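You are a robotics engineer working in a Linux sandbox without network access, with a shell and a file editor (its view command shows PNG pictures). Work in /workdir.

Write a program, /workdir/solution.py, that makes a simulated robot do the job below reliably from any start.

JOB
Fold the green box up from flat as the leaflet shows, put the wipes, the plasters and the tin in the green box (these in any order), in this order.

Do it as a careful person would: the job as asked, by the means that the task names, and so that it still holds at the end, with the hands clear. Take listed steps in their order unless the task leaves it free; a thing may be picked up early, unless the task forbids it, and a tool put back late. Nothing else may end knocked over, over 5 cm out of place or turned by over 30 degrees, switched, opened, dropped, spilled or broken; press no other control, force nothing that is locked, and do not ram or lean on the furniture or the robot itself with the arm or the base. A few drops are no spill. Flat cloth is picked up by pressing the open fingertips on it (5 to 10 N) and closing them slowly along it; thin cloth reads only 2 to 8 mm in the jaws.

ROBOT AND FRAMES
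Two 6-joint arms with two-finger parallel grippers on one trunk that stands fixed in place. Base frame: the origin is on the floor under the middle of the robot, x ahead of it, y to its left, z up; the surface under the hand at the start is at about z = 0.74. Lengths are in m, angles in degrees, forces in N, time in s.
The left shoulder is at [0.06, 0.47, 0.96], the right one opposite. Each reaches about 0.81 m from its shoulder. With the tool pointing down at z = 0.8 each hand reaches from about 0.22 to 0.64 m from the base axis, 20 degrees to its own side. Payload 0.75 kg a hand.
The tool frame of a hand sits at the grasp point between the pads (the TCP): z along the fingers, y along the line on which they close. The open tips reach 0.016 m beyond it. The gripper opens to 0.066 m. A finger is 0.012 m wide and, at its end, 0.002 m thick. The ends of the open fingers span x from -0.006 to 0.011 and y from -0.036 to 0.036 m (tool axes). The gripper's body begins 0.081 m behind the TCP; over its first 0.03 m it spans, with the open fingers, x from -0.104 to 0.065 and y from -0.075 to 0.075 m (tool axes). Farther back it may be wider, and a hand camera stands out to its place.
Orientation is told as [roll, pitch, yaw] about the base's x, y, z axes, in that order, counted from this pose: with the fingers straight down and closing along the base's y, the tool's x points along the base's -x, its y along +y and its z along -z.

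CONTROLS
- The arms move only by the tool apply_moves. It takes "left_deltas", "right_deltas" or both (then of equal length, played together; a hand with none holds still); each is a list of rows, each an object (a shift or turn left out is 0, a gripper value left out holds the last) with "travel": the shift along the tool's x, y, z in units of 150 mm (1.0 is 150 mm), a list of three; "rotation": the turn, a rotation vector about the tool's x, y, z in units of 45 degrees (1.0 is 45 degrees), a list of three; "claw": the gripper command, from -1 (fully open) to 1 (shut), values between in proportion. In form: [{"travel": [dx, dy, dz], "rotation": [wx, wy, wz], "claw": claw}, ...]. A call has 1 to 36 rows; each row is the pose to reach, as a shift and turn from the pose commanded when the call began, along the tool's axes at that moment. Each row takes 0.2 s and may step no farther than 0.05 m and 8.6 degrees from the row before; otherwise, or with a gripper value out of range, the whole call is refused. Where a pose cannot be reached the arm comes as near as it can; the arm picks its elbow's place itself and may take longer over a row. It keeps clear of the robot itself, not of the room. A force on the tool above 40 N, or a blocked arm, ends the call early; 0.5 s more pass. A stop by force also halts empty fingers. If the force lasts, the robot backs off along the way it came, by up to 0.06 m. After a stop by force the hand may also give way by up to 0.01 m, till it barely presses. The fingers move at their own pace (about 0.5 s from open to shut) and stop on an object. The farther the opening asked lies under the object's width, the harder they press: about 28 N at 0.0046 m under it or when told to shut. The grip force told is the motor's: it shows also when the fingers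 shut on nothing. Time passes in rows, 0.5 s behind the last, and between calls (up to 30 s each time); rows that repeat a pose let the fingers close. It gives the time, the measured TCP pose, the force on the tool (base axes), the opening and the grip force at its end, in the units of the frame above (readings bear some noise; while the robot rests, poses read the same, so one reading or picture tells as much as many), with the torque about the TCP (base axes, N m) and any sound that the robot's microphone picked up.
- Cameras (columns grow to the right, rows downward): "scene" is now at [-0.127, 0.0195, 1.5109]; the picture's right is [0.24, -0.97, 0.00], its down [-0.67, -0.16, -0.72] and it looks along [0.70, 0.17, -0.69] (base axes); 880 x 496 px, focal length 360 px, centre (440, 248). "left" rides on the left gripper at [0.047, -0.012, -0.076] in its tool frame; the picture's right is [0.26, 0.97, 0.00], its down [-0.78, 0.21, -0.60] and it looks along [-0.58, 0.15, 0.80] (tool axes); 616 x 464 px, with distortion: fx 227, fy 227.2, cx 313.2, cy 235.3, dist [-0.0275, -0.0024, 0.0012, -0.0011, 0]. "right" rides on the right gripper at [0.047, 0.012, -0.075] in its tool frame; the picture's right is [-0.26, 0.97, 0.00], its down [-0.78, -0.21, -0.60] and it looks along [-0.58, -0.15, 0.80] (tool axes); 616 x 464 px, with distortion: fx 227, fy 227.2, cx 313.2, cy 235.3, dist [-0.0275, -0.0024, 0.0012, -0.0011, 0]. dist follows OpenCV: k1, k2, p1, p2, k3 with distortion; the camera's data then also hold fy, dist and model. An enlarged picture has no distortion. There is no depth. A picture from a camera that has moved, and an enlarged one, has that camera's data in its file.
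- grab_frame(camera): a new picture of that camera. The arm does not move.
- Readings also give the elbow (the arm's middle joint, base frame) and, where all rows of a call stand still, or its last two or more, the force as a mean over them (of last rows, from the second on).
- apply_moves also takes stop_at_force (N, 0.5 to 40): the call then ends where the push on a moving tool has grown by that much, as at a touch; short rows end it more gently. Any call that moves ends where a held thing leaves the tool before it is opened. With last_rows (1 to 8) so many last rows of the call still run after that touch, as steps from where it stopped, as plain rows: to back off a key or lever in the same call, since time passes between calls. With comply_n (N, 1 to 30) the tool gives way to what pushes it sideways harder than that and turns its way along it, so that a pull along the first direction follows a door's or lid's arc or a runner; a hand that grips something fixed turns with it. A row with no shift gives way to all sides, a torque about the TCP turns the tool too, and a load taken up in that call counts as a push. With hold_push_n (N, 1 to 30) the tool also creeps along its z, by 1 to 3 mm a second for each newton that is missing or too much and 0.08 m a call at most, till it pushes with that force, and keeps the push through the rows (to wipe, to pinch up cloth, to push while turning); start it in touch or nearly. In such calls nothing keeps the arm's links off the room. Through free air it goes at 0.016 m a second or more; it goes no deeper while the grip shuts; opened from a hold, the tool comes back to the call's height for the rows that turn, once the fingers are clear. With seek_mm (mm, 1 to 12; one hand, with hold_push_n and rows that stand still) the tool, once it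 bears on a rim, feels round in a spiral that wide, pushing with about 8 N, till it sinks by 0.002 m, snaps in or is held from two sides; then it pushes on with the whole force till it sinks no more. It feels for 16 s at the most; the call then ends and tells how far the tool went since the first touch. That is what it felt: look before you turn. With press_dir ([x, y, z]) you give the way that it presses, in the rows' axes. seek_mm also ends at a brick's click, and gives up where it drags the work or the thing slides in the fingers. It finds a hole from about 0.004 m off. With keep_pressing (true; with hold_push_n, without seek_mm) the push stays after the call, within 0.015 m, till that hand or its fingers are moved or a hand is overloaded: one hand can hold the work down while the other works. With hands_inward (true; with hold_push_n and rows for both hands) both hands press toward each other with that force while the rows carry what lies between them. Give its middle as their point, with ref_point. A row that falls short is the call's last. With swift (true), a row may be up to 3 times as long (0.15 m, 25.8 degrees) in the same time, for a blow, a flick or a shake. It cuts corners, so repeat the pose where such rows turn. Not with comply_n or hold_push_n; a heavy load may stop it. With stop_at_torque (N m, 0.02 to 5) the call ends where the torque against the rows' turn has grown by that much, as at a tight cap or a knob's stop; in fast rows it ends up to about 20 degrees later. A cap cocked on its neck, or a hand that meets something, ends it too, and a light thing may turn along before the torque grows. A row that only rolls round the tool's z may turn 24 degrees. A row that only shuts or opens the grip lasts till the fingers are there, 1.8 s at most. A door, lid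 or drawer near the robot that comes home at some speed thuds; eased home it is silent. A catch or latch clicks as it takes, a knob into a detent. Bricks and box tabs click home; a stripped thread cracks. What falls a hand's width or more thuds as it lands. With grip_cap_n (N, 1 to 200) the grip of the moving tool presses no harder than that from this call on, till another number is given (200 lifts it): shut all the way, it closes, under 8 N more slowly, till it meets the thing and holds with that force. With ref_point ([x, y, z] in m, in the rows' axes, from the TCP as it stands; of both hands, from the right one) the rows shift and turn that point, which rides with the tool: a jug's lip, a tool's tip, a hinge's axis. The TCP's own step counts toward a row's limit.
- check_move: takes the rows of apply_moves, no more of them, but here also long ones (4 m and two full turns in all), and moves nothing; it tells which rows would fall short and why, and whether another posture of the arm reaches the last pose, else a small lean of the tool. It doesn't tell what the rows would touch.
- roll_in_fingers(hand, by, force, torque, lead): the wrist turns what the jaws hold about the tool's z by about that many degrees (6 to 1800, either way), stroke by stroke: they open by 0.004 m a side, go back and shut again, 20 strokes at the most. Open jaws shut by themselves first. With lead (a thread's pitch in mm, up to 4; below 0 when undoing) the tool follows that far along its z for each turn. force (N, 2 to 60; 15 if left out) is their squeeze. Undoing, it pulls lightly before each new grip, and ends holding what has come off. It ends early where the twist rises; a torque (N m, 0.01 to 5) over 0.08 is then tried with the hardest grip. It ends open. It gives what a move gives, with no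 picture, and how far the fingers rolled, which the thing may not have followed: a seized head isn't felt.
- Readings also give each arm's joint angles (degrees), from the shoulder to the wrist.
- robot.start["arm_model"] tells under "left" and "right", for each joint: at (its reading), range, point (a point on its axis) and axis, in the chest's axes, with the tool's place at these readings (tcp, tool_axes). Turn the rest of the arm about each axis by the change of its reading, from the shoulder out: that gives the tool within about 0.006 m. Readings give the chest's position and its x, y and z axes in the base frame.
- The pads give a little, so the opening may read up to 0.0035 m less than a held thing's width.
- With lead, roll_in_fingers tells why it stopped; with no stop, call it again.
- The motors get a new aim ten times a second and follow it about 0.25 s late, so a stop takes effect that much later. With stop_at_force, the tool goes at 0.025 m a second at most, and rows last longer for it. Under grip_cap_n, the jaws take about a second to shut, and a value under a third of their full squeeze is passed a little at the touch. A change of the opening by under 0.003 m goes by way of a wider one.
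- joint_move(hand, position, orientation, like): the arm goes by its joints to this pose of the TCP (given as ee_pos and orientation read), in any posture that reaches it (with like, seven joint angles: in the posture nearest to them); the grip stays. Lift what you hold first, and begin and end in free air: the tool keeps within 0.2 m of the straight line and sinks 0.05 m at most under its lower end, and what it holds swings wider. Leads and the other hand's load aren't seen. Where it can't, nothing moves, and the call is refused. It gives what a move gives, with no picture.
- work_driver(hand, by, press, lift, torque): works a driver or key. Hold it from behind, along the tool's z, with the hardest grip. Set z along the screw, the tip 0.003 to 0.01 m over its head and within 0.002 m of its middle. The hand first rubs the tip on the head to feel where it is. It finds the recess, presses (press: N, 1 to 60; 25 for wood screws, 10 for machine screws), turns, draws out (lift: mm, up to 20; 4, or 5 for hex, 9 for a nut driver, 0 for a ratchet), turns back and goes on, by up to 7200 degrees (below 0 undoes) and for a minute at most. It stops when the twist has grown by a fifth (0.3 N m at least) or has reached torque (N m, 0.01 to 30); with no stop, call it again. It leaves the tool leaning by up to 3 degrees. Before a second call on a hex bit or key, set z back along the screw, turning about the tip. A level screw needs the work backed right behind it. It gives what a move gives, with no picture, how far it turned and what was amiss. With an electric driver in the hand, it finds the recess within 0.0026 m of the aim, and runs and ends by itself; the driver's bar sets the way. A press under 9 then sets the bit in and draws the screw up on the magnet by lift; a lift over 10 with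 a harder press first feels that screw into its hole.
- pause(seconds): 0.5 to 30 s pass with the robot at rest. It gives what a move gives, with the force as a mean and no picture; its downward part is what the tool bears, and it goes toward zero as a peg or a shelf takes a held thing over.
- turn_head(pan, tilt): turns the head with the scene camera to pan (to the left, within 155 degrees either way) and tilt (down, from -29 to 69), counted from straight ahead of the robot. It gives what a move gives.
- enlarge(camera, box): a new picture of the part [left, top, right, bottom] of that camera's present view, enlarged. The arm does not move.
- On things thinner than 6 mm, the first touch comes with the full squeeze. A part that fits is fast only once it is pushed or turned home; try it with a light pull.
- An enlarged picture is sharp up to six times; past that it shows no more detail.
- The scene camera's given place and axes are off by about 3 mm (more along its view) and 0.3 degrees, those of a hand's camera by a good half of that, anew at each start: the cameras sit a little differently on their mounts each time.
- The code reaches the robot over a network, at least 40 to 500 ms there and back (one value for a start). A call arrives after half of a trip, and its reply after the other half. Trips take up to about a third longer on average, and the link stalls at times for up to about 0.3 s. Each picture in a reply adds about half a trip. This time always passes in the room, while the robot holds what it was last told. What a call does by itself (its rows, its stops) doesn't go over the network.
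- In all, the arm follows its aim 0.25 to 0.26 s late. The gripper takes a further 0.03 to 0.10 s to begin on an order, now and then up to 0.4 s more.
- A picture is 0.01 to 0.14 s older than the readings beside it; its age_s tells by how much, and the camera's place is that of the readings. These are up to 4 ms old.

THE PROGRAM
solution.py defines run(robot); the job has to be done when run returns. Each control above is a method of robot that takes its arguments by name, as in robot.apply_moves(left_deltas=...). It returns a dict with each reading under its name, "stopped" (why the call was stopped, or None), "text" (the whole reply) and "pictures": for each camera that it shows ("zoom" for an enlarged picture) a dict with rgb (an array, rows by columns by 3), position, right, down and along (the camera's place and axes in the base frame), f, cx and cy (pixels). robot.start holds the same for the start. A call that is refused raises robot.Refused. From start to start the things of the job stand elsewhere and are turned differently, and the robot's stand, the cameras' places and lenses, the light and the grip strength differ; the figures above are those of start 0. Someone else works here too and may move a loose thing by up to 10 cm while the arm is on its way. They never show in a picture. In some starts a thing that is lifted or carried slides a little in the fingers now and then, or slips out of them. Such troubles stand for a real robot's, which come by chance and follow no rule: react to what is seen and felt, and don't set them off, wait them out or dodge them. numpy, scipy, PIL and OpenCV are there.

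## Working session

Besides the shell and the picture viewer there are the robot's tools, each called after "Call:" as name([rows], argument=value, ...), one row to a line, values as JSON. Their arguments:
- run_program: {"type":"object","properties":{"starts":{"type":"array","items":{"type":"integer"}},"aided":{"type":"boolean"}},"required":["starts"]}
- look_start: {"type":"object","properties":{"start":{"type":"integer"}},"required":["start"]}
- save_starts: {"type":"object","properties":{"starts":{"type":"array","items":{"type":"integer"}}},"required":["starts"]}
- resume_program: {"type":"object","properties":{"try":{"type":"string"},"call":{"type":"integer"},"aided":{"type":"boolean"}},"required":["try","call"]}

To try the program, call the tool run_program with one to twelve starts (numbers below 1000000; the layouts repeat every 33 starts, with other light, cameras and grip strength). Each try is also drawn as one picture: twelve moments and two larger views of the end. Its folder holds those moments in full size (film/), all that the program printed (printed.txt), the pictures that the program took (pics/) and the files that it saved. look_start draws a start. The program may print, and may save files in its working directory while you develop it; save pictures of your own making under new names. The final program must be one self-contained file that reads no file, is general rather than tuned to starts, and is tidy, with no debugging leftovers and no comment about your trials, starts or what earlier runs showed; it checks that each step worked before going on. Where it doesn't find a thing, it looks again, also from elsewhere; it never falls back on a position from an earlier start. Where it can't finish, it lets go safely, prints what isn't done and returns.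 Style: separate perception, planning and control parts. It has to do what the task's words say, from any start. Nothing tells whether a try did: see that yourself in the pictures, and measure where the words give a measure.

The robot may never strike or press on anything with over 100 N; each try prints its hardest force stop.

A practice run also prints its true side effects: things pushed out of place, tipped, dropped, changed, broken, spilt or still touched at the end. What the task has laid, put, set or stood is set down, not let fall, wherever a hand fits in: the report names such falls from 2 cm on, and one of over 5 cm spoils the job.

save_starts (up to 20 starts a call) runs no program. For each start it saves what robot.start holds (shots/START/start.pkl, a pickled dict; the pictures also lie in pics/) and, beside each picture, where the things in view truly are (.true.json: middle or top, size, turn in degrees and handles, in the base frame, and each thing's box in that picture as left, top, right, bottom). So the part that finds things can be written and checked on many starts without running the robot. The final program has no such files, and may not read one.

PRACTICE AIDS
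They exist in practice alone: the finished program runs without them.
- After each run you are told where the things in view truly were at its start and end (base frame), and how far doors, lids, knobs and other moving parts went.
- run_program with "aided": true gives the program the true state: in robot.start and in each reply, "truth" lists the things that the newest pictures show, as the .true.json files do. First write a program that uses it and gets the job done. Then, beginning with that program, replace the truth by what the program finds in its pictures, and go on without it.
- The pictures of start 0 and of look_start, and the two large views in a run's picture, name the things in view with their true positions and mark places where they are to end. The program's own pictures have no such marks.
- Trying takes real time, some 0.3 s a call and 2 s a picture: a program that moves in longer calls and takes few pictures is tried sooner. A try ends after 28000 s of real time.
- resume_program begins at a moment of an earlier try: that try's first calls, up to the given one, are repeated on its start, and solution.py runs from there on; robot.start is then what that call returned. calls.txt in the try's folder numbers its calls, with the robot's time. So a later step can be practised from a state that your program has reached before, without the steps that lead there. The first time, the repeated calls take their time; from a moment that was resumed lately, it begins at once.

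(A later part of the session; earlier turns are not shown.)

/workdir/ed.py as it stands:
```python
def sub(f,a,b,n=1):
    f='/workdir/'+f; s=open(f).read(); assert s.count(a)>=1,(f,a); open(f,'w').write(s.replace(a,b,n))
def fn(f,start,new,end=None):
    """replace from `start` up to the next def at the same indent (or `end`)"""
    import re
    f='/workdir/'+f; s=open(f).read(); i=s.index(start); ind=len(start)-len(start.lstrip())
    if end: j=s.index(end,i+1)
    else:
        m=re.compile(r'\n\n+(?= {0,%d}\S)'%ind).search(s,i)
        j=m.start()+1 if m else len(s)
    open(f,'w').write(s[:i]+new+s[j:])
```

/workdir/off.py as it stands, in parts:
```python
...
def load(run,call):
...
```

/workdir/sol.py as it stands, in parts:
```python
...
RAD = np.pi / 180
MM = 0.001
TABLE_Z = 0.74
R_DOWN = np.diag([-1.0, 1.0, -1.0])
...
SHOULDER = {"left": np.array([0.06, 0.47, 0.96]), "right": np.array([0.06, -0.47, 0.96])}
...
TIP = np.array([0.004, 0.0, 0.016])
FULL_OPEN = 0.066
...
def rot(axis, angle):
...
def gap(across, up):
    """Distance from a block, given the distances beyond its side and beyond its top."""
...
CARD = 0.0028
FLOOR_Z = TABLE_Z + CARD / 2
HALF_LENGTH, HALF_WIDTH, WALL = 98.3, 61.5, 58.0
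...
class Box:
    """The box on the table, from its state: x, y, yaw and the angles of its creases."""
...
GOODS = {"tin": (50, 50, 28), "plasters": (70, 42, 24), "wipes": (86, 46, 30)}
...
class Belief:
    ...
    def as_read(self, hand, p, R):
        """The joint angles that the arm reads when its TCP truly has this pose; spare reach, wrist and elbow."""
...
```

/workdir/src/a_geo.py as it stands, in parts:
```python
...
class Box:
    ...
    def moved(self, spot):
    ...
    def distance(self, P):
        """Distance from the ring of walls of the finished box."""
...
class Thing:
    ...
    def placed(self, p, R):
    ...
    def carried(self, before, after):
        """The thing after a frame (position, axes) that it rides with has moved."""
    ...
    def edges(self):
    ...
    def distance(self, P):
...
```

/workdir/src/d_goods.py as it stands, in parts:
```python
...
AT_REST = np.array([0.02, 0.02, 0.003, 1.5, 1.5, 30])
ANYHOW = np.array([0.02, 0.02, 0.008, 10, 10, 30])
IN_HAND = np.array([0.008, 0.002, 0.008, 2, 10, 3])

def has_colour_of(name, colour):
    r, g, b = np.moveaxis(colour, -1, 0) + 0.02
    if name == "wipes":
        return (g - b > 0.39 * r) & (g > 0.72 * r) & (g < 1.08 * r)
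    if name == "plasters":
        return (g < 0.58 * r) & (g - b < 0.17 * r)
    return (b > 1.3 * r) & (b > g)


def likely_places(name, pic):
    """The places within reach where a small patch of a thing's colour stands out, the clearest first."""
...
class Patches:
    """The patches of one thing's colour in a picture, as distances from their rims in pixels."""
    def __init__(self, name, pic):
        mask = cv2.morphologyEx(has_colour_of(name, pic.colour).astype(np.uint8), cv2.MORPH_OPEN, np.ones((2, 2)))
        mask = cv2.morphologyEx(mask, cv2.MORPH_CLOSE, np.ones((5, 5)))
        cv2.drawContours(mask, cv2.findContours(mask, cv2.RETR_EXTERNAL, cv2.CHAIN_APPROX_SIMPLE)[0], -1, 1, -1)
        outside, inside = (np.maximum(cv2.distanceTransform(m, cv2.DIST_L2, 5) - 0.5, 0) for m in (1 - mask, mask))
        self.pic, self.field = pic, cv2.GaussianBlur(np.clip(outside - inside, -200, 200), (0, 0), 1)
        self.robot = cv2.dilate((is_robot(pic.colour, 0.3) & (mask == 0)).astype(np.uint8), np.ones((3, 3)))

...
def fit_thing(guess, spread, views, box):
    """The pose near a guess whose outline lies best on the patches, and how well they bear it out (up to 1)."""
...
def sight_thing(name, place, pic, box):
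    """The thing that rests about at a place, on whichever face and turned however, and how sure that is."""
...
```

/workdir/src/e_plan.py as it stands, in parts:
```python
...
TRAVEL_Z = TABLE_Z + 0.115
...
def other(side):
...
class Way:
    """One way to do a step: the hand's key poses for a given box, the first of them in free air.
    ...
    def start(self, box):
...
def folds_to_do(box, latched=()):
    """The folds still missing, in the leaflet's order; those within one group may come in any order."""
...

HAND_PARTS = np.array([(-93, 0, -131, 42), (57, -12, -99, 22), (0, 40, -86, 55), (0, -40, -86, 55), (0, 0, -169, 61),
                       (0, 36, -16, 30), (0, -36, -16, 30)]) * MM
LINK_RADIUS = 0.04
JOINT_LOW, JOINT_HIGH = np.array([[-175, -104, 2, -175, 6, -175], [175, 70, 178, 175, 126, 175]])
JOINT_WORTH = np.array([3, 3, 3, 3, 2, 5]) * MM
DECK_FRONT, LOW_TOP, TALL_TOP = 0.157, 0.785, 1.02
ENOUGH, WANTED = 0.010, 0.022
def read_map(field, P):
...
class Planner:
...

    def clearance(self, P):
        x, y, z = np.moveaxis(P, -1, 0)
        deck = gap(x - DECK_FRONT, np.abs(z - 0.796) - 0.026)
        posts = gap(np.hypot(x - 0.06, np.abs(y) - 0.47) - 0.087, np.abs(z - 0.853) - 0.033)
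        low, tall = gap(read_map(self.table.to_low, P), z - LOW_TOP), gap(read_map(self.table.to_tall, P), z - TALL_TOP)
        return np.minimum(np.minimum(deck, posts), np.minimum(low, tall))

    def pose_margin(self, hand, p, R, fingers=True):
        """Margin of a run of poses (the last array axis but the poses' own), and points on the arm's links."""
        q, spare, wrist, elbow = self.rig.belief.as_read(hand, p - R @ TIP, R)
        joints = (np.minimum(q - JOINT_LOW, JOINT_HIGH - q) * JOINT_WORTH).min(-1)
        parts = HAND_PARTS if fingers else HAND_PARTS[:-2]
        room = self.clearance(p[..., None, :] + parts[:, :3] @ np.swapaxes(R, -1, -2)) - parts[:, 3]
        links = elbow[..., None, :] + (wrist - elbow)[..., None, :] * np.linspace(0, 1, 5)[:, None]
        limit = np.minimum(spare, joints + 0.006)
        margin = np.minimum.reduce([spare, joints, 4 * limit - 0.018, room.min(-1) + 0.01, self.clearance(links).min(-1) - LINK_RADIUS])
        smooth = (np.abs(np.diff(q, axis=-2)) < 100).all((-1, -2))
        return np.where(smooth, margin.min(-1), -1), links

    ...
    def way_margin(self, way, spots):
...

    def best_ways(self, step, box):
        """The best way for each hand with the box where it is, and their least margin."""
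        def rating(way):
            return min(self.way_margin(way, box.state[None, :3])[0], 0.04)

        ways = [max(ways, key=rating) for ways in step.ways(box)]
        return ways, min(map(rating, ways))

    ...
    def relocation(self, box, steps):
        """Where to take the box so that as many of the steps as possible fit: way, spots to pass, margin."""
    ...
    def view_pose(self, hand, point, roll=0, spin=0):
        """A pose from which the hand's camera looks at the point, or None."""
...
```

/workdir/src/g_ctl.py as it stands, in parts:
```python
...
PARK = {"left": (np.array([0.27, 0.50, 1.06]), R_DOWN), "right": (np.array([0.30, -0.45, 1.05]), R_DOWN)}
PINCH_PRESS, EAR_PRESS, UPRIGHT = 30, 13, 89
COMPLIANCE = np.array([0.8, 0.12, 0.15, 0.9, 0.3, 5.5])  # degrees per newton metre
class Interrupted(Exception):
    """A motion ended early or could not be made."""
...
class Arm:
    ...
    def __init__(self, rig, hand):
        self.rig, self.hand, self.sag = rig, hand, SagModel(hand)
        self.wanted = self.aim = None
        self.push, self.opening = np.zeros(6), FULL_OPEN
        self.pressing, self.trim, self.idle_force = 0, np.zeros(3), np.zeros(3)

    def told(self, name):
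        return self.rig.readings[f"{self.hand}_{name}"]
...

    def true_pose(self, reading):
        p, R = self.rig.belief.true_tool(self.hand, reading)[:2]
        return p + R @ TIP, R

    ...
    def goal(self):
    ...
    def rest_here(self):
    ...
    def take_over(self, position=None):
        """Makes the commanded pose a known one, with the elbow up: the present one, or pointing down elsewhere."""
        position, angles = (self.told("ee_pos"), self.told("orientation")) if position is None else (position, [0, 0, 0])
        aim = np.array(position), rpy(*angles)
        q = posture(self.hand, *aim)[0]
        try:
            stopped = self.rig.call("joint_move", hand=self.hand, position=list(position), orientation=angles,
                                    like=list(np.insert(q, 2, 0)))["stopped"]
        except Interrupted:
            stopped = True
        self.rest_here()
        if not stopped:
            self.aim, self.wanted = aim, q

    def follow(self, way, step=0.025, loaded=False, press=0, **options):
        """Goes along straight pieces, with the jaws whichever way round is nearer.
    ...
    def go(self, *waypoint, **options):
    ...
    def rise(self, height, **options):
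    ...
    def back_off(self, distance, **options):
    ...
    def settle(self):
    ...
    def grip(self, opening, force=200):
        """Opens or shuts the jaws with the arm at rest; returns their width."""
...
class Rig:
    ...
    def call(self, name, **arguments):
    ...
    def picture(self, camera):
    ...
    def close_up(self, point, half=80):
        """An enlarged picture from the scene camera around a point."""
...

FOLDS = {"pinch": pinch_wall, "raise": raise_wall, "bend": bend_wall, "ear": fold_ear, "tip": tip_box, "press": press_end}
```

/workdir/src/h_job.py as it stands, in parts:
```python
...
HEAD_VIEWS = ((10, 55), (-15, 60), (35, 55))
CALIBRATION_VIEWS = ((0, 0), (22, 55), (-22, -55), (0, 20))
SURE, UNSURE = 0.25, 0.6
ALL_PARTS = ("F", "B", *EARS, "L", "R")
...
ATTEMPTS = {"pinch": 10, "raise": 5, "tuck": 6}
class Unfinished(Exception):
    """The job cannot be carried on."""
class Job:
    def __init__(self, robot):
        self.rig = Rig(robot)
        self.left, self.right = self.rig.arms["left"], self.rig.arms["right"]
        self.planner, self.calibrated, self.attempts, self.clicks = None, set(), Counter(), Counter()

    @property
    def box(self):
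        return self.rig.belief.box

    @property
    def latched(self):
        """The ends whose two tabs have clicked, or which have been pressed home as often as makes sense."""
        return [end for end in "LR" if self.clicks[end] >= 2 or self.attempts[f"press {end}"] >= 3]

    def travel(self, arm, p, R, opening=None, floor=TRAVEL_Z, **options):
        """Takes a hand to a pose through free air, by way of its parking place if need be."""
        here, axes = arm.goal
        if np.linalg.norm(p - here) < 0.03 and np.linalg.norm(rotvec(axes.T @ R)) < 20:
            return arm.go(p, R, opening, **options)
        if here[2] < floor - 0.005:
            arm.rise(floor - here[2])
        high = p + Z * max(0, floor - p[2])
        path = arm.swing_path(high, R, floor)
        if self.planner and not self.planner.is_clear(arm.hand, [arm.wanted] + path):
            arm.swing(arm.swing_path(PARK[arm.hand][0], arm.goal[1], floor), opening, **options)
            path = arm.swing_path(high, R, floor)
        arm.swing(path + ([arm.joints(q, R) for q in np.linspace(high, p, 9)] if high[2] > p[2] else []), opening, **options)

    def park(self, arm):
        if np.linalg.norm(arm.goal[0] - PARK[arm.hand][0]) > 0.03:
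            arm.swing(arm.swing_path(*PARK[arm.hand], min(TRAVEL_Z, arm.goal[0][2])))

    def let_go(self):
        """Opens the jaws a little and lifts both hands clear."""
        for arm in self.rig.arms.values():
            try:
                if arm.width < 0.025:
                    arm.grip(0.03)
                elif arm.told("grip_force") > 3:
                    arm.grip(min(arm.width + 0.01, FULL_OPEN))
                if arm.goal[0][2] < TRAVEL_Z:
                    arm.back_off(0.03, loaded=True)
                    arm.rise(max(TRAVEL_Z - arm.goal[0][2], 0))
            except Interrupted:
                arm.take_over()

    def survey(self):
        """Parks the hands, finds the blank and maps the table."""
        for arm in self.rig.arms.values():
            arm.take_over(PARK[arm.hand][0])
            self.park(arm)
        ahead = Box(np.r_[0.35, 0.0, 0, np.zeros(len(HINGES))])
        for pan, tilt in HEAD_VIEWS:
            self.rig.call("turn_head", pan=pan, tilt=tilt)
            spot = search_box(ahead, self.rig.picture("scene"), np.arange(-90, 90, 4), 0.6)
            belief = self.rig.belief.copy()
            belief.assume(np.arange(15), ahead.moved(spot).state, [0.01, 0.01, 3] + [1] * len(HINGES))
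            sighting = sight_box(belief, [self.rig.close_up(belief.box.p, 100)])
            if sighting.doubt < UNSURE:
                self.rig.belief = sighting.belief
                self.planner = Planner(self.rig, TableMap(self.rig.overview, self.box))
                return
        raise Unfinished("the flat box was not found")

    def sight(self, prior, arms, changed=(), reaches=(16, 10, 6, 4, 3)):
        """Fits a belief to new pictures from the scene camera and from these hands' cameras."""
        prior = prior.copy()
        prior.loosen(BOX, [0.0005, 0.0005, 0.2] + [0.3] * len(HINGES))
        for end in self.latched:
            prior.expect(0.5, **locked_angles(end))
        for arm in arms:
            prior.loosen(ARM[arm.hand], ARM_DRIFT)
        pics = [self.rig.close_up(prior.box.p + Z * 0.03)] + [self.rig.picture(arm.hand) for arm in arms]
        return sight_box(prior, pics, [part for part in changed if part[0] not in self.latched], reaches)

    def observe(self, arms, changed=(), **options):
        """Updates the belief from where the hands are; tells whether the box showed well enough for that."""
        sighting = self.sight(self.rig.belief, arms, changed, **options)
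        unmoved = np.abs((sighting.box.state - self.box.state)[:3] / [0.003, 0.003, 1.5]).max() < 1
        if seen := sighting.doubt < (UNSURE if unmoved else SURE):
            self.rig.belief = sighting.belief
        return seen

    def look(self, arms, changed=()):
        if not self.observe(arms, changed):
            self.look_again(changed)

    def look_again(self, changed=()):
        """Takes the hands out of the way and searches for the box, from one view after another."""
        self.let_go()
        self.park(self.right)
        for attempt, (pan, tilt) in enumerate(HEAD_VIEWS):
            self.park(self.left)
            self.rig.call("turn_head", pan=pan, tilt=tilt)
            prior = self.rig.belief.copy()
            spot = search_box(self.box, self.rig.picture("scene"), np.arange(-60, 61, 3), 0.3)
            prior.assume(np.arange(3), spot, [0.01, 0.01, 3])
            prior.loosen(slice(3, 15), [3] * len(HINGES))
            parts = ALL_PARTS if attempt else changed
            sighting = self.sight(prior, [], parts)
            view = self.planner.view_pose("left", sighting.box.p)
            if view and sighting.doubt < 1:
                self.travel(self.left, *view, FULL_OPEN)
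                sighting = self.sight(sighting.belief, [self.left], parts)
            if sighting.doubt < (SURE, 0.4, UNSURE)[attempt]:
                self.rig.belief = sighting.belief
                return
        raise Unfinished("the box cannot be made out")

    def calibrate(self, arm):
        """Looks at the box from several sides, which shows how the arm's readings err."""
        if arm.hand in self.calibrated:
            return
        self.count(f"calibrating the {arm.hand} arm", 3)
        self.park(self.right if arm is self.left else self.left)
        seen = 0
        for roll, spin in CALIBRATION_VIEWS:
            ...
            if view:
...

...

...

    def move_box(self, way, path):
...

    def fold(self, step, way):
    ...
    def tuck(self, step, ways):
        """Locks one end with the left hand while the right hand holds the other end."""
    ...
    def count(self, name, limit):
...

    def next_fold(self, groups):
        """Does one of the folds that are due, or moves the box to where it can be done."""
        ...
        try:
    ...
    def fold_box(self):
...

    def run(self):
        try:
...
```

View /workdir/v/a.png

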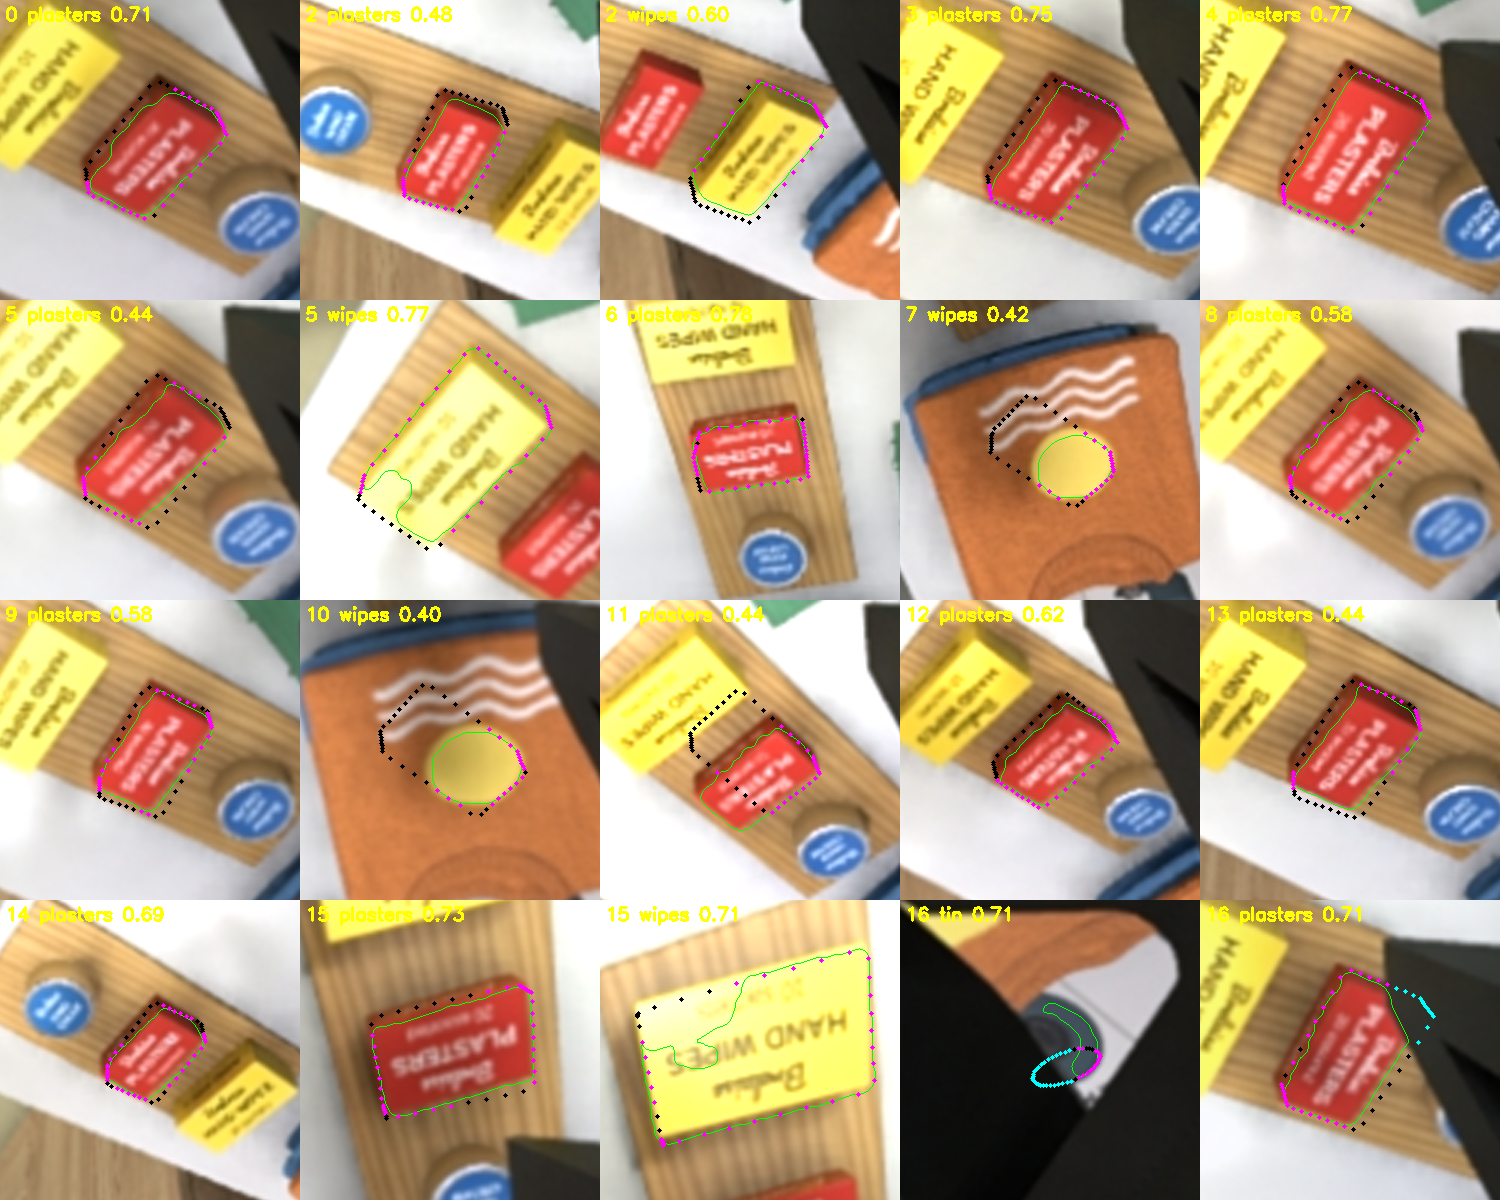

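```bash
cd /workdir; cat > e1.py <<'E'
from ed import *
fn('src/d_goods.py','def has_colour_of(','''def has_colour_of(name, colour, shaded=False):
    """Yellow, red or blue; shaded takes in the paler and browner tints of a packet's glare and sides."""
    r, g, b = np.moveaxis(colour, -1, 0) + 0.02
    if name == "wipes":
        glare = shaded & (g - b > 0.15 * r) & (g > 0.95 * r) & (r > 0.85)
        return (g < 1.1 * r) & ((g - b > 0.39 * r) & (g > 0.72 * r) | glare)
    if name == "plasters":
        return (g < 0.62 * r) & (shaded | (g - b < 0.17 * r))
    return (b > 1.3 * r) & (b > g)
''')
sub('src/d_goods.py','''        mask = cv2.morphologyEx(has_colour_of(name, pic.colour).astype(np.uint8), cv2.MORPH_OPEN, np.ones((2, 2)))
''','''        mask = cv2.medianBlur(has_colour_of(name, pic.colour, True).astype(np.uint8), 3)
''')
# planning
sub('src/e_plan.py','''HAND_PARTS = np.array(''','''SLOTS = {"tin": (53, -13, 0), "plasters": (0, 8, 90), "wipes": (-52, 0, 90)}
TIP_HEIGHT, BODY = 0.011, 0.097
PITCHES, ROLLS = (0, 12, -12, 24, -24, 34, -34), (0, 9, -9, 15, -15, 19, -19)
PLAYS, RELEASE = (0.018, 0.011, 0.007), 0.006


def gripper_points(opening):
    """Points on the backs of the fingers and on the underside of the body, in tool axes from the fingertips."""
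    fingers = [(sx * (0.008 + 0.1 * up), sy * (opening / 2 + 0.002 + 0.25 * up), -up)
               for up in np.linspace(0, BODY, 13) for sx in (-1, 0, 1) for sy in (-1, 1)]
    body = [(x, y, -BODY) for x in np.linspace(-0.108, 0.061, 12) for y in (-0.035, 0, 0.035)]
    return np.array(fingers + body)


class Grasp:
    """A hold across a thing: the hand's spin about the upright, its lean along and across the jaws, its opening."""

    def __init__(self, thing, spin=0, pitch=0, roll=0, play=RELEASE):
        self.spin, self.pitch, self.roll, self.opening = spin, pitch, roll, min(thing.size[1] + play, FULL_OPEN)
        self.dip = self.opening / 2 * abs(np.sin(roll * RAD))
        self.height = max(TIP_HEIGHT, 0.003 + self.dip)
        self.play = (self.opening * np.cos(roll * RAD) - thing.size[1]) / 2
        self.fits = self.height + self.dip < thing.size[2] - 0.0055 and self.play > 0.0029 + self.dip / 8

    def pose(self, thing):
        R = rot(Z, thing.yaw + self.spin) @ R_DOWN @ rot(X, self.roll) @ rot(Y, self.pitch)
        depth = (thing.size[2] - self.height) / 2
        return np.r_[thing.p[:2], thing.top - depth] + R[:, 2] * depth / -R[2, 2], R

    def points(self, thing):
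        p, R = self.pose(thing)
        return p + gripper_points(self.opening) @ R.T


def free_slot(thing, packed):
    """The thing in the box at the origin, as near to its slot as leaves room for it and for the fingers."""
    x, y, yaw = SLOTS[thing.name]
    centres = np.stack(np.meshgrid(np.arange(-64, 65, 2), np.arange(-36, 37, 3), [0]), -1).reshape(-1, 3) * MM
    away, found = np.linalg.norm(centres - np.array([x, y, 0]) * MM, axis=1), []
    for quarter in (0, 1):
        middle = thing.placed(Z * (FLOOR_Z + (CARD + thing.size[2]) / 2), rot(Z, yaw + 90 * quarter))
        P = centres[:, None] + np.r_[middle.edges()[::2], Grasp(thing).points(middle)[:48]]
        room = np.min([body.distance(P) for body in (Box(np.zeros(15)), *packed)], 0).min(1)
        rating = np.minimum(room, 0.003) - 0.03 * away - 0.002 * quarter
        found.append((rating.max(), middle.placed(middle.p + centres[rating.argmax()], middle.R)))
    return max(found, key=lambda option: option[0])[1]


class Packing:
    """Putting one of the goods into its slot by one of the given grasps; a step like the folds."""

    def __init__(self, thing, grasps, slot):
        self.thing, self.grasps, self.slot, self.name, self.result = thing, grasps, slot, f"pack the {thing.name}", {}

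    def ways(self, box):
        ways = []
        for hand, grasp in self.grasps:
            for spin in (0, 180):
                release = Grasp(self.thing, spin, grasp.pitch)
                p, R = release.pose(self.slot)
                if box.moved([0, 0, 0]).distance(release.points(self.slot)[48:]).min() > 0.003:
                    ways.append(Way(hand, [(p, R), (p, R)], grasp=grasp, release=release))
        return [ways]


HAND_PARTS = np.array(''')
fn('src/e_plan.py','    def clearance(','''    def clearance(self, P, low_top=LOW_TOP):
        x, y, z = np.moveaxis(P, -1, 0)
        deck = gap(x - DECK_FRONT, np.abs(z - 0.796) - 0.026)
        posts = gap(np.hypot(x - 0.06, np.abs(y) - 0.47) - 0.087, np.abs(z - 0.853) - 0.033)
        low, tall = gap(read_map(self.table.to_low, P), z - low_top), gap(read_map(self.table.to_tall, P), z - TALL_TOP)
        return np.minimum(np.minimum(deck, posts), np.minimum(low, tall))
''')
fn('src/e_plan.py','    def pose_margin(','''    def pose_margin(self, hand, p, R, parts=HAND_PARTS):
        """Margin of a run of poses (the last array axis but the poses' own), and points on the arm's links."""
        q, spare, wrist, elbow = self.rig.belief.as_read(hand, p - R @ TIP, R)
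        joints = (np.minimum(q - JOINT_LOW, JOINT_HIGH - q) * JOINT_WORTH).min(-1)
        room = self.clearance(p[..., None, :] + parts[:, :3] @ np.swapaxes(R, -1, -2)) - parts[:, 3]
        links = elbow[..., None, :] + (wrist - elbow)[..., None, :] * np.linspace(0, 1, 5)[:, None]
        near_limit = 4 * np.minimum(spare, joints + 0.006) - 0.018
        margin = np.minimum.reduce([spare, joints, near_limit, room.min(-1) + 0.01, self.clearance(links).min(-1) - LINK_RADIUS])
        smooth = (np.abs(np.diff(q, axis=-2)) < 100).all((-1, -2))
        return np.where(smooth, margin.min(-1), -1), links
''')
fn('src/e_plan.py','    def best_ways(','''    def best_ways(self, step, box, ample=0.04):
        """The best way for each hand with the box where it is (the first with an ample margin), and their least margin."""
        def rating(way):
            return min(self.way_margin(way, box.state[None, :3])[0], ample)

        ways = [max(ways, key=rating) for ways in step.ways(box)]
        return ways, min(map(rating, ways))

    def grasps(self, thing, bodies):
        """The best holds (hand, grasp) that keep clear of the other bodies, the most upright and roomy first."""
        grasps = [Grasp(thing, spin, pitch, roll, play) for spin in range(0, 360, 30 if thing.round else 180)
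                  for pitch in PITCHES for roll in (ROLLS[:1] if thing.round else ROLLS) for play in PLAYS]
        grasps = [grasp for grasp in grasps if grasp.fits]
        p, R = (np.array(part) for part in zip(*(grasp.pose(thing) for grasp in grasps)))
        P = np.array([grasp.points(thing) for grasp in grasps])
        apart = np.min([body.distance(P) for body in bodies], 0).min(1)
        room = np.minimum(apart, self.clearance(P, np.where(gripper_points(0)[:, 2] < -0.06, LOW_TOP, 0)).min(1))
        ease = np.minimum(room + 0.002, [grasp.play for grasp in grasps]) + 0.1 * np.minimum(apart, 0.04)
        ease -= np.array([0.2 * abs(grasp.pitch) + 0.6 * abs(grasp.roll) for grasp in grasps]) * MM
        keys, rated = np.stack([p, p * [1, 1, 0] + Z * TRAVEL_Z], 1), []
        for hand in SHOULDER:
            margin = self.pose_margin(hand, keys, np.stack([R, R], 1), HAND_PARTS[4:5])[0]
            rated += [(min(margin[k], 0.025) + ease[k], hand, grasps[k]) for k in np.flatnonzero((margin > 0.002) & (room > -0.002))]
        rated.sort(key=lambda option: -option[0])
        return [(hand, grasp) for rating, hand, grasp in rated[:16] if rating > rated[0][0] - 0.008]
''')
# control
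sub('src/g_ctl.py','''        self.pressing, self.trim, self.idle_force = 0, np.zeros(3), np.zeros(3)
''','''        self.pressing, self.trim, self.idle_force = 0, np.zeros(3), np.zeros(3)
        self.load = self.origin = None
''')
sub('src/g_ctl.py','''    def true_pose(self, reading):''','''    @property
    def holding(self):
        return self.load is not None and abs(self.width - self.load.size[1]) < 0.008

    def true_pose(self, reading):''')
sub('src/g_ctl.py','''            self.rest_here()
            if "left the tool" not in reply["stopped"]:
                raise Interrupted(reply["stopped"])
''','''            self.rest_here()
            if "left the tool" not in reply["stopped"] or self.load and not self.holding:
                raise Interrupted(reply["stopped"])
''')
sub('src/g_ctl.py','''PINCH_PRESS, EAR_PRESS, UPRIGHT = 30, 13, 89''','''PINCH_PRESS, EAR_PRESS, GOODS_GRIP, UPRIGHT, CARRY_Z = 30, 13, 22, 89, TABLE_Z + 0.095''')
sub('src/g_ctl.py','''FOLDS = {''','''def at_height(pose, z):
    return np.r_[pose[0][:2], z], pose[1]


def pick_up(arm, thing, grasp):
    """Comes straight down round one of the goods, shuts the jaws on it and lifts it over the box's rim."""
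    pose = grasp.pose(thing)
    arm.go(*at_height(pose, thing.top + grasp.dip + 0.008))
    arm.settle()
    arm.go(*pose, step=0.01)
    arm.grip(0, GOODS_GRIP)
    arm.load, arm.origin = thing, pose
    if not arm.holding:
        raise Interrupted(f"the {thing.name} is not between the fingers")
    arm.follow([(pose[0] + Z * 0.01, pose[1]), at_height(pose, CARRY_Z)], step=0.012)


def set_down(arm, pose):
    """Lowers the load till it stands, opens the jaws just enough and rises."""
    arm.go(*at_height(pose, CARRY_Z))
    arm.settle()
    arm.go(pose[0] + Z * 0.03, pose[1], step=0.012)
    arm.settle()
    arm.follow([(pose[0] + Z * 0.006, pose[1]), (pose[0] - Z * 0.002, pose[1])], loaded=True, step=0.008)
    if not arm.holding:
        raise Interrupted(f"the {arm.load.name} has slipped out")
    arm.grip(arm.load.size[1] + RELEASE)
    arm.load = None
    arm.follow([(pose[0] + Z * 0.025, pose[1]), at_height(pose, TRAVEL_Z)], step=0.012)


FOLDS = {''')
# job
sub('src/h_job.py','''        self.planner, self.calibrated, self.attempts, self.clicks = None, set(), Counter(), Counter()
''','''        self.planner, self.calibrated, self.attempts, self.clicks = None, set(), Counter(), Counter()
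        self.outside, self.inside, self.packed = {}, {}, set()
''')
fn('src/h_job.py','    def let_go(','''    def let_go(self):
        """Puts back what a hand carries, opens the jaws a little and lifts both hands clear."""
        for arm in self.rig.arms.values():
            try:
                if arm.holding:
                    self.travel(arm, *at_height(arm.origin, CARRY_Z), floor=CARRY_Z)
                    set_down(arm, arm.origin)
            except Interrupted:
                arm.take_over()
            arm.load = None
            try:
                if arm.width < 0.025:
                    arm.grip(0.03)
                elif arm.told("grip_force") > 3:
                    arm.grip(min(arm.width + 0.01, FULL_OPEN))
                if arm.goal[0][2] < TRAVEL_Z:
                    arm.back_off(0.03, loaded=True)
                    arm.rise(max(TRAVEL_Z - arm.goal[0][2], 0))
            except Interrupted:
                arm.take_over()
''')
fn('src/h_job.py','    def next_fold(','''    def make_room(self, steps, margin):
        """Moves the box if the first of the steps has too little margin where it is; tells whether it did."""
        if margin >= ENOUGH:
            return False
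        way, path, better = self.planner.relocation(self.box, steps)
        if better > margin + 0.006 and len(path) > 1:
            self.count(f"moving the box to {steps[0].name}", 5)
            self.move_box(way, path)
            return True
        if margin < -0.005:
            raise Unfinished(f"no place found to {steps[0].name}")
        return False

    def next_fold(self, groups):
        """Does one of the folds that are due, or moves the box to where it can be done."""
        rated = [(step, *self.planner.best_ways(step, self.box)) for step in groups[0]]
        step, ways, margin = max(rated, key=lambda option: option[2])
        if self.make_room([later for group in groups for later in group], margin):
            return
        self.count(step.name, ATTEMPTS.get(step.kind, 4))
        clicks = self.rig.clicks
        try:
            self.tuck(step, ways) if step.kind == "tuck" else self.fold(step, ways[0])
        finally:
            self.clicks[step.part] += self.rig.clicks - clicks
''')
fn('src/h_job.py','    def run(self):','''    @property
    def things(self):
        """The goods where they were last seen; those inside the box move with it."""
        return self.outside | {name: thing.carried(ORIGIN, frame_of(self.box)) for name, thing in self.inside.items()}

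    def note(self, thing):
        local = thing.carried(frame_of(self.box), ORIGIN)
        self.forget(thing.name)
        if abs(local.p[0]) < HALF_LENGTH * MM and abs(local.p[1]) < HALF_WIDTH * MM:
            self.inside[thing.name] = local
        else:
            self.outside[thing.name] = thing

    def forget(self, name):
        self.outside.pop(name, None)
        self.inside.pop(name, None)

    def searching_pictures(self, last):
        """Pictures of the table: as things stand, then with the hands aside, then from the hands' own cameras."""
        yield self.rig.picture("scene")
        for arm in self.rig.arms.values():
            self.park(arm)
        for pan, tilt in HEAD_VIEWS[::-1]:
            self.rig.call("turn_head", pan=pan, tilt=tilt)
            yield self.rig.picture("scene")
        for place in [self.box.p] + ([last.p] if last else []):
            for arm in self.rig.arms.values():
                if view := self.planner.view_pose(arm.hand, place):
                    self.travel(arm, *view, FULL_OPEN)
                    yield self.rig.picture(arm.hand)
                    self.park(arm)

    def find(self, name):
        """Searches for one of the goods, in one picture after another."""
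        for pic in self.searching_pictures(self.things.get(name)):
            for place in likely_places(name, pic):
                thing, sureness = sight_thing(name, place, self.rig.close_up(place, 45) if pic.source == "scene" else pic, self.box)
                if sureness > FOUND:
                    return self.note(thing)
        self.forget(name)
        raise Unfinished(f"the {name} cannot be found")

    def check(self, thing, spread, arm, scene=True):
        """Fits a thing to the hand's view of it, else to the scene camera's; None if it is not there."""
        for camera in (arm.hand, "scene")[:1 + scene]:
            pic = self.rig.close_up(thing.p, 45) if camera == "scene" else self.rig.picture(camera)
            seen, sureness = fit_thing(thing, spread, [Patches(thing.name, pic)], self.box)
            if sureness > FOUND:
                return seen
        return None

    def packing(self, name):
        thing, others = self.things[name], [thing for thing in self.things.values() if thing.name != name]
        slot = free_slot(thing, [local for local in self.inside.values() if local.name != name])
        return Packing(thing, self.planner.grasps(thing, [self.box, *others]), slot)

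    def transfer(self, step, way):
        """Carries one of the goods to its slot, and looks before taking it and before setting it down."""
        arm, thing, (grasp, release) = self.rig.arms[way.hand], step.thing, way.options.values()
        self.calibrate(arm)
        self.park(self.right if arm is self.left else self.left)
        self.travel(arm, *at_height(grasp.pose(thing), TRAVEL_Z), grasp.opening)
        for height in (TRAVEL_Z, thing.top + grasp.dip + 0.025):
            arm.go(*at_height(grasp.pose(thing), height))
            seen = self.check(thing, AT_REST, arm)
            if not seen or np.linalg.norm(seen.p - thing.p) > 0.015:
                return arm.go(*at_height(arm.goal, TRAVEL_Z))
            thing = seen.placed(seen.p, thing.R) if thing.round else seen
        pick_up(arm, thing, grasp)
        self.travel(arm, *at_height(way.start(self.box), CARRY_Z), floor=CARRY_Z)
        if not arm.holding:
            raise Interrupted(f"the {thing.name} has slipped out")
        if not self.observe([arm]):
            raise Interrupted("the box is not where it was")
        slot = step.slot.carried(ORIGIN, frame_of(self.box))
        pose = release.pose(slot)
        held = slot.carried(pose, arm.pose)
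        seen = self.check(held, IN_HAND, arm, scene=False) or held
        set_down(arm, (pose[0] + held.p - seen.p, pose[1]))
        seen = self.check(slot, ANYHOW, arm)
        if seen and lies_in(self.box, seen):
            self.note(seen)
            self.packed.add(thing.name)

    def next_transfer(self, name):
        """Puts one of the goods into the box, or moves the box to where that can be done."""
        self.find(name)
        step = self.packing(name)
        if name in self.inside and not step.grasps and lies_in(self.box, step.thing):
            return self.packed.add(name)
        if not step.ways(self.box)[0]:
            raise Unfinished(f"no way found to take the {name}")
        (way,), margin = self.planner.best_ways(step, self.box, WANTED)
        later = (self.packing(other) for other in self.outside if other != name and margin < ENOUGH)
        if not self.make_room([step] + [other for other in later if other.ways(self.box)[0]], margin):
            self.transfer(step, way)

    def pack(self, name):
        while name not in self.packed:
            self.count(f"packing the {name}", 10)
            try:
                self.next_transfer(name)
            except Interrupted as reason:
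                print("Step interrupted:", reason)
                self.look_again()

    def find_goods(self):
        """With the hands aside, looks where the box and the goods are, and which of them no longer lie in it."""
        for arm in self.rig.arms.values():
            self.park(arm)
        self.look([])
        for name in GOODS:
            try:
                self.find(name)
            except Unfinished as reason:
                print("Not seen:", reason)
        self.packed = {name for name in self.packed if name in self.inside}

    def pack_goods(self):
        self.find_goods()
        for _ in range(2):
            for name in GOODS:
                try:
                    self.pack(name)
                except Unfinished as reason:
                    print("Left for now:", reason)
            self.find_goods()
            if len(self.packed) == len(GOODS):
                break

    def report(self):
        folds = [step.name for group in folds_to_do(self.box, self.latched) for step in group] if self.planner else ["all"]
        missing = [f"folding the box ({', '.join(folds)})"] if folds else []
        missing += [f"end {end} of the box was not heard to lock" for end in self.latched if self.clicks[end] < 2]
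        missing += [f"putting the {name} in" for name in GOODS if name not in self.packed]
        print("Not done: " + "; ".join(missing) if missing else "Done: the box is folded and holds all three goods.")

    def run(self):
        try:
            self.survey()
            self.fold_box()
            self.pack_goods()
        except (Unfinished, Interrupted) as reason:
            print("Stopped:", reason)
            self.let_go()
        self.report()
''')
sub('src/h_job.py','SURE, UNSURE = 0.25, 0.6','SURE, UNSURE, FOUND = 0.25, 0.6, 0.7')
sub('src/e_plan.py','''class Packing:''','''ORIGIN = np.zeros(3), np.eye(3)


def frame_of(box):
    return box.p * [1, 1, 0], box.R


def lies_in(box, thing):
    """Whether the thing lies on the floor of the box."""
    x, y, _ = np.abs((thing.p - box.p) @ box.R)
    return x < 0.075 and y < 0.045 and thing.bottom < FLOOR_Z + 0.012 and thing.tilt < 15


class Packing:''')
E
python3 e1.py; python3 build.py; python3 t3.py | cut -c1-170 | head -20; cat t2.py; cat xp.py | head -40
```

```text
0  | t [1.0, 0.33, 0.12] [ 6 -2 -4  0] | p [1.0] [ 6 -4 -4  1] | w [1.0, 1.0] [ 3 -4 -3  1]
1  | t [1.0, 0.21] [ 7 15 -3  0] | p [1.0] [ 9 11 -3  3] | w [1.0, 1.0, 0.08] [10  8 -2  3]
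2  | t [1.0, 0.23, 0.46] [-7 -6 -5  0] | p [0.98] [-8 -7 -4  0] | w [0.5, 0.54, 0.32, 0.38] [-12 -10  -4   3]
3  | t [1.0, 0.33, 0.67] [16 17 -2  0] | p [1.0] [14 13 -1  3] | w [1.0, 1.0] [13 10 -1  1]
4  | t [1.0, 0.23] [-15  24  -3   0] | p [1.0] [-14  22  -3   2] | w [1.0, 1.0, 0.08] [-12  19  -4   2]
5  | t [1.0, 0.38, 0.12] [ -4 -16  -5   0] | p [1.0] [ -4 -12  -5  -3] | w [1.0, 0.4, 0.08] [-6 -8 -4 -3]
6  | t [1.0, 0.25, 0.19] [16  6 -3  0] | p [1.0] [13  7 -2  0] | w [0.21, 1.0, 0.29] [11 10 -2  0]
7  | t [1.0, 0.39, 0.1, 0.1] [ 23 -71  -4   0] | p [1.0] [ 23 -72  -3   1] | w [0.38, 0.36, 0.29] [341 -32  -3  49]
8  | t [1.0, 0.12] [  2 -13  -5   0] | p [1.0] [  3 -12  -5  -1] | w [1.0, 1.0, 0.0, 0.04] [  2 -11  -2  -1]
9  | t [1.0, 0.09, 0.16] [  0 -20  -4   0] | p [1.0] [  2 -19  -5  -1] | w [0.21, 1.0, 1.0, 0.0] [  1 -17  -3  -1]
10  | t [0.88, 0.13, 0.03, 0.19] [-5  4 -4  0] | p [1.0] [-6  7 -3 -2] | w [0.4] [301  -3  -3 -54]
11  | t [1.0, 0.18, 0.25] [-15  -3  -4   0] | p [0.98] [-13  -2  -5  -1] | w [0.92, 0.96, 0.15, 0.3] [-12  -2  -3  -1]
12  | t [0.98, 0.37] [  6 -12  -4   0] | p [1.0] [-1 -8 -3 -6] | w [0.92, 0.94, 0.08] [-7 -3 -4 -4]
13  | t [1.0, 0.28, 0.32] [ -6 -22  -4   0] | p [0.83] [ -9 -17  -4  -6] | w [0.96, 0.96, 0.16] [-16 -11  -4  -4]
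14  | t [1.0, 0.37, 0.2] [20 10 -3  0] | p [1.0] [22 14 -3  3] | w [0.94, 0.94, 0.16, 0.26] [23 17 -4  3]
15  | t [0.87, 0.27, 0.18, 0.21] [-20   3  -4   0] | p [1.0] [-17  -5  -3   2] | w [0.48, 0.9, 0.08] [-15  -8  -3   5]
16  | t [0.62, 0.54] [287 283  -3   0] | p [1.0] [-2  5 -4  7] | w [1.0, 1.0, 0.12] [ 4  1 -2  5]
17  | t [0.31, 0.5] [20 23 -3  0] | p [1.0] [17 20 -3  2] | w [0.98, 0.98, 0.0, 0.17] [10 19 -2  0]
18  | t [1.0, 0.31, 0.34] [ 21 -10  -4   0] | p [1.0] [ 19 -12  -2   1] | w [0.81, 0.81, 0.11, 0.0] [ 16 -12  -2  -1]
19  | t [0.98, 0.37, 0.21] [-12 -11  -5   0] | p [0.98] [ -9 -10  -5  -2] | w [1.0, 1.0] [-10  -8  -4  -2]
from tv import *
import sys,kin
class G: pass
for i in map(int,sys.argv[1:]):
    d=shots_start(i)['pictures']['scene']; pic=Picture(d,'scene'); box=true_box(shots_truth(i)); g=G(); g.belief=Belief()
    P=Planner(g,TableMap(pic,box)); out=[]; t=time.time(); moved=False
    for k in range(40):
        groups=folds_to_do(box)
        if not groups: break
        rated=[(P.best_ways(s,box)[1],s) for s in groups[0]]; m,s=max(rated,key=lambda a:a[0])
        if m<ENOUGH and not moved:
            way,path,mm=P.relocation(box,[s for gr in groups for s in gr]); moved=True
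            if way is None: out.append('NOROUTE'); continue
            box=box.moved(path[-1]); out.append('>%s(%.2f,%.2f,%.0f n%d m%.0f)'%(list(way.options.values())[0],*path[-1],len(path),mm*1000)); continue
        moved=False
        if s.kind!='pinch' or m<ENOUGH: out.append('%s%s%s'%(s.kind[:2],s.part,'!%.0f'%(m*1000) if m<ENOUGH else ''))
        box=box.folded(**s.result)
    print(i,'%.0fs'%(time.time()-t),' '.join(out))
"""pinch experiments"""
from dv import *
def fingers(arm,sec):
    p,R=arm.pose; s=np.sign(R[:,1]@sec.outward); d=R[:,1]*s*arm.width/2
    return 'in(%.1f,%.1f) out(%.1f,%.1f)'%(*sec.measure(p-d),*sec.measure(p+d))
def wrench(arm): return np.r_[arm.told('wrist_force'),arm.told('wrist_torque')]
def stat(arm,box,wall,tag):
    spy=arm.rig.robot; sec=Section(box,wall); w=wrench(arm); t=true_box(spy.T)
    if not hasattr(box,'t0'): box.t0=t.p
    print('  %-6s'%tag,'w%.1f g%.0f'%(arm.width*1000,arm.told('grip_force')),fingers(arm,sec),'Fz%.0f Fo%.0f Fa%.0f T%.2f'%(w[2],w[:3]@sec.outward,w[:3]@sec.axis,w[3:]@sec.axis),'card%+.0f'%((t.p-box.t0)@sec.outward*1000),spy.angles().split(')')[1])
VARIANTS=[]
def pinch2(arm,box,wall):
    v=dict(press=24,cap=12,top=44,roll0=-2.5 if box.angle[wall]<10 else -.5,inset=3,width=66); v.update(VARIANTS.pop(0) if VARIANTS else {}); press,cap,top,roll0,inset,width=v.values()
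    sec=Section(box,wall); st=lambda tag:stat(arm,box,wall,tag)
    hold=lambda z,r=roll0,w=width:sec.hold(INNER,-inset,z,r,w)
    arm.follow([hold(40),hold(6)]); arm.settle(); st('hover'); arm.go(*hold(1.4),loaded=True); arm.bear(press); st('press')
    w=arm.grip(0,cap)/MM; st('shut')
    if w>45:
        rs=np.linspace(roll0,top,16)[1:]
        for part in np.split(rs,3): arm.follow(keep_jaws(hold(1.4,r,w-2) for r in part),press=press); st('r%.0f'%part[-1])
    else: top=roll0
    arm.follow([hold(4,top,w)[:2],hold(8,top,66),hold(8,top,66)],loaded=True)
    arm.follow([hold(25,top/2,66),hold(70,0,66)]); print('  ->',arm.rig.robot.angles())
def passes(job,fn,n=4,limit=45):
    sol.FOLDS['pinch']=fn
    for k in range(n):
        todo=[[Step('pinch',w,{w:min(job.box.angle[w]+17,38)})] for w in sorted('FB',key=lambda w:-job.box.angle[w]) if job.box.angle[w]<limit]
        if not todo: break
        job.next_fold(todo)
def fresh(job): job.survey(); job.calibrate(job.left)
def probe(arm,box,wall):
    v=dict(press=32,cap=12,roll0=-2,inset=3,top=12); u=VARIANTS.pop(0); v.update(u); press,cap,roll0,inset,top=v.values()
    sec=Section(box,wall); spy=arm.rig.robot; out=[]; p0=true_box(spy.T).p
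    def st(tag):
        w=wrench(arm); a=spy.T['green box %s wall'%{'F':'front','B':'back'}[wall]]
        out.append('%s w%.1f F%.0f/%.0f T%.1f c%.0f'%(tag,arm.width*1000,w[2],w[:3]@sec.outward,w[3:]@sec.axis,(true_box(spy.T).p-p0)@sec.outward*1000)+(' a%.1f'%true_box(spy.T).angle[wall] if tag>'q' else ''))
    hold=lambda z,r=roll0,w=66:sec.hold(INNER,-inset,z,r,w)
    arm.follow([hold(40),hold(7)]); arm.settle(); arm.go(*hold(1.4),loaded=True); arm.bear(press); st('p')
    w=arm.grip(0,cap)/MM; st('g')
    if w>45:
```

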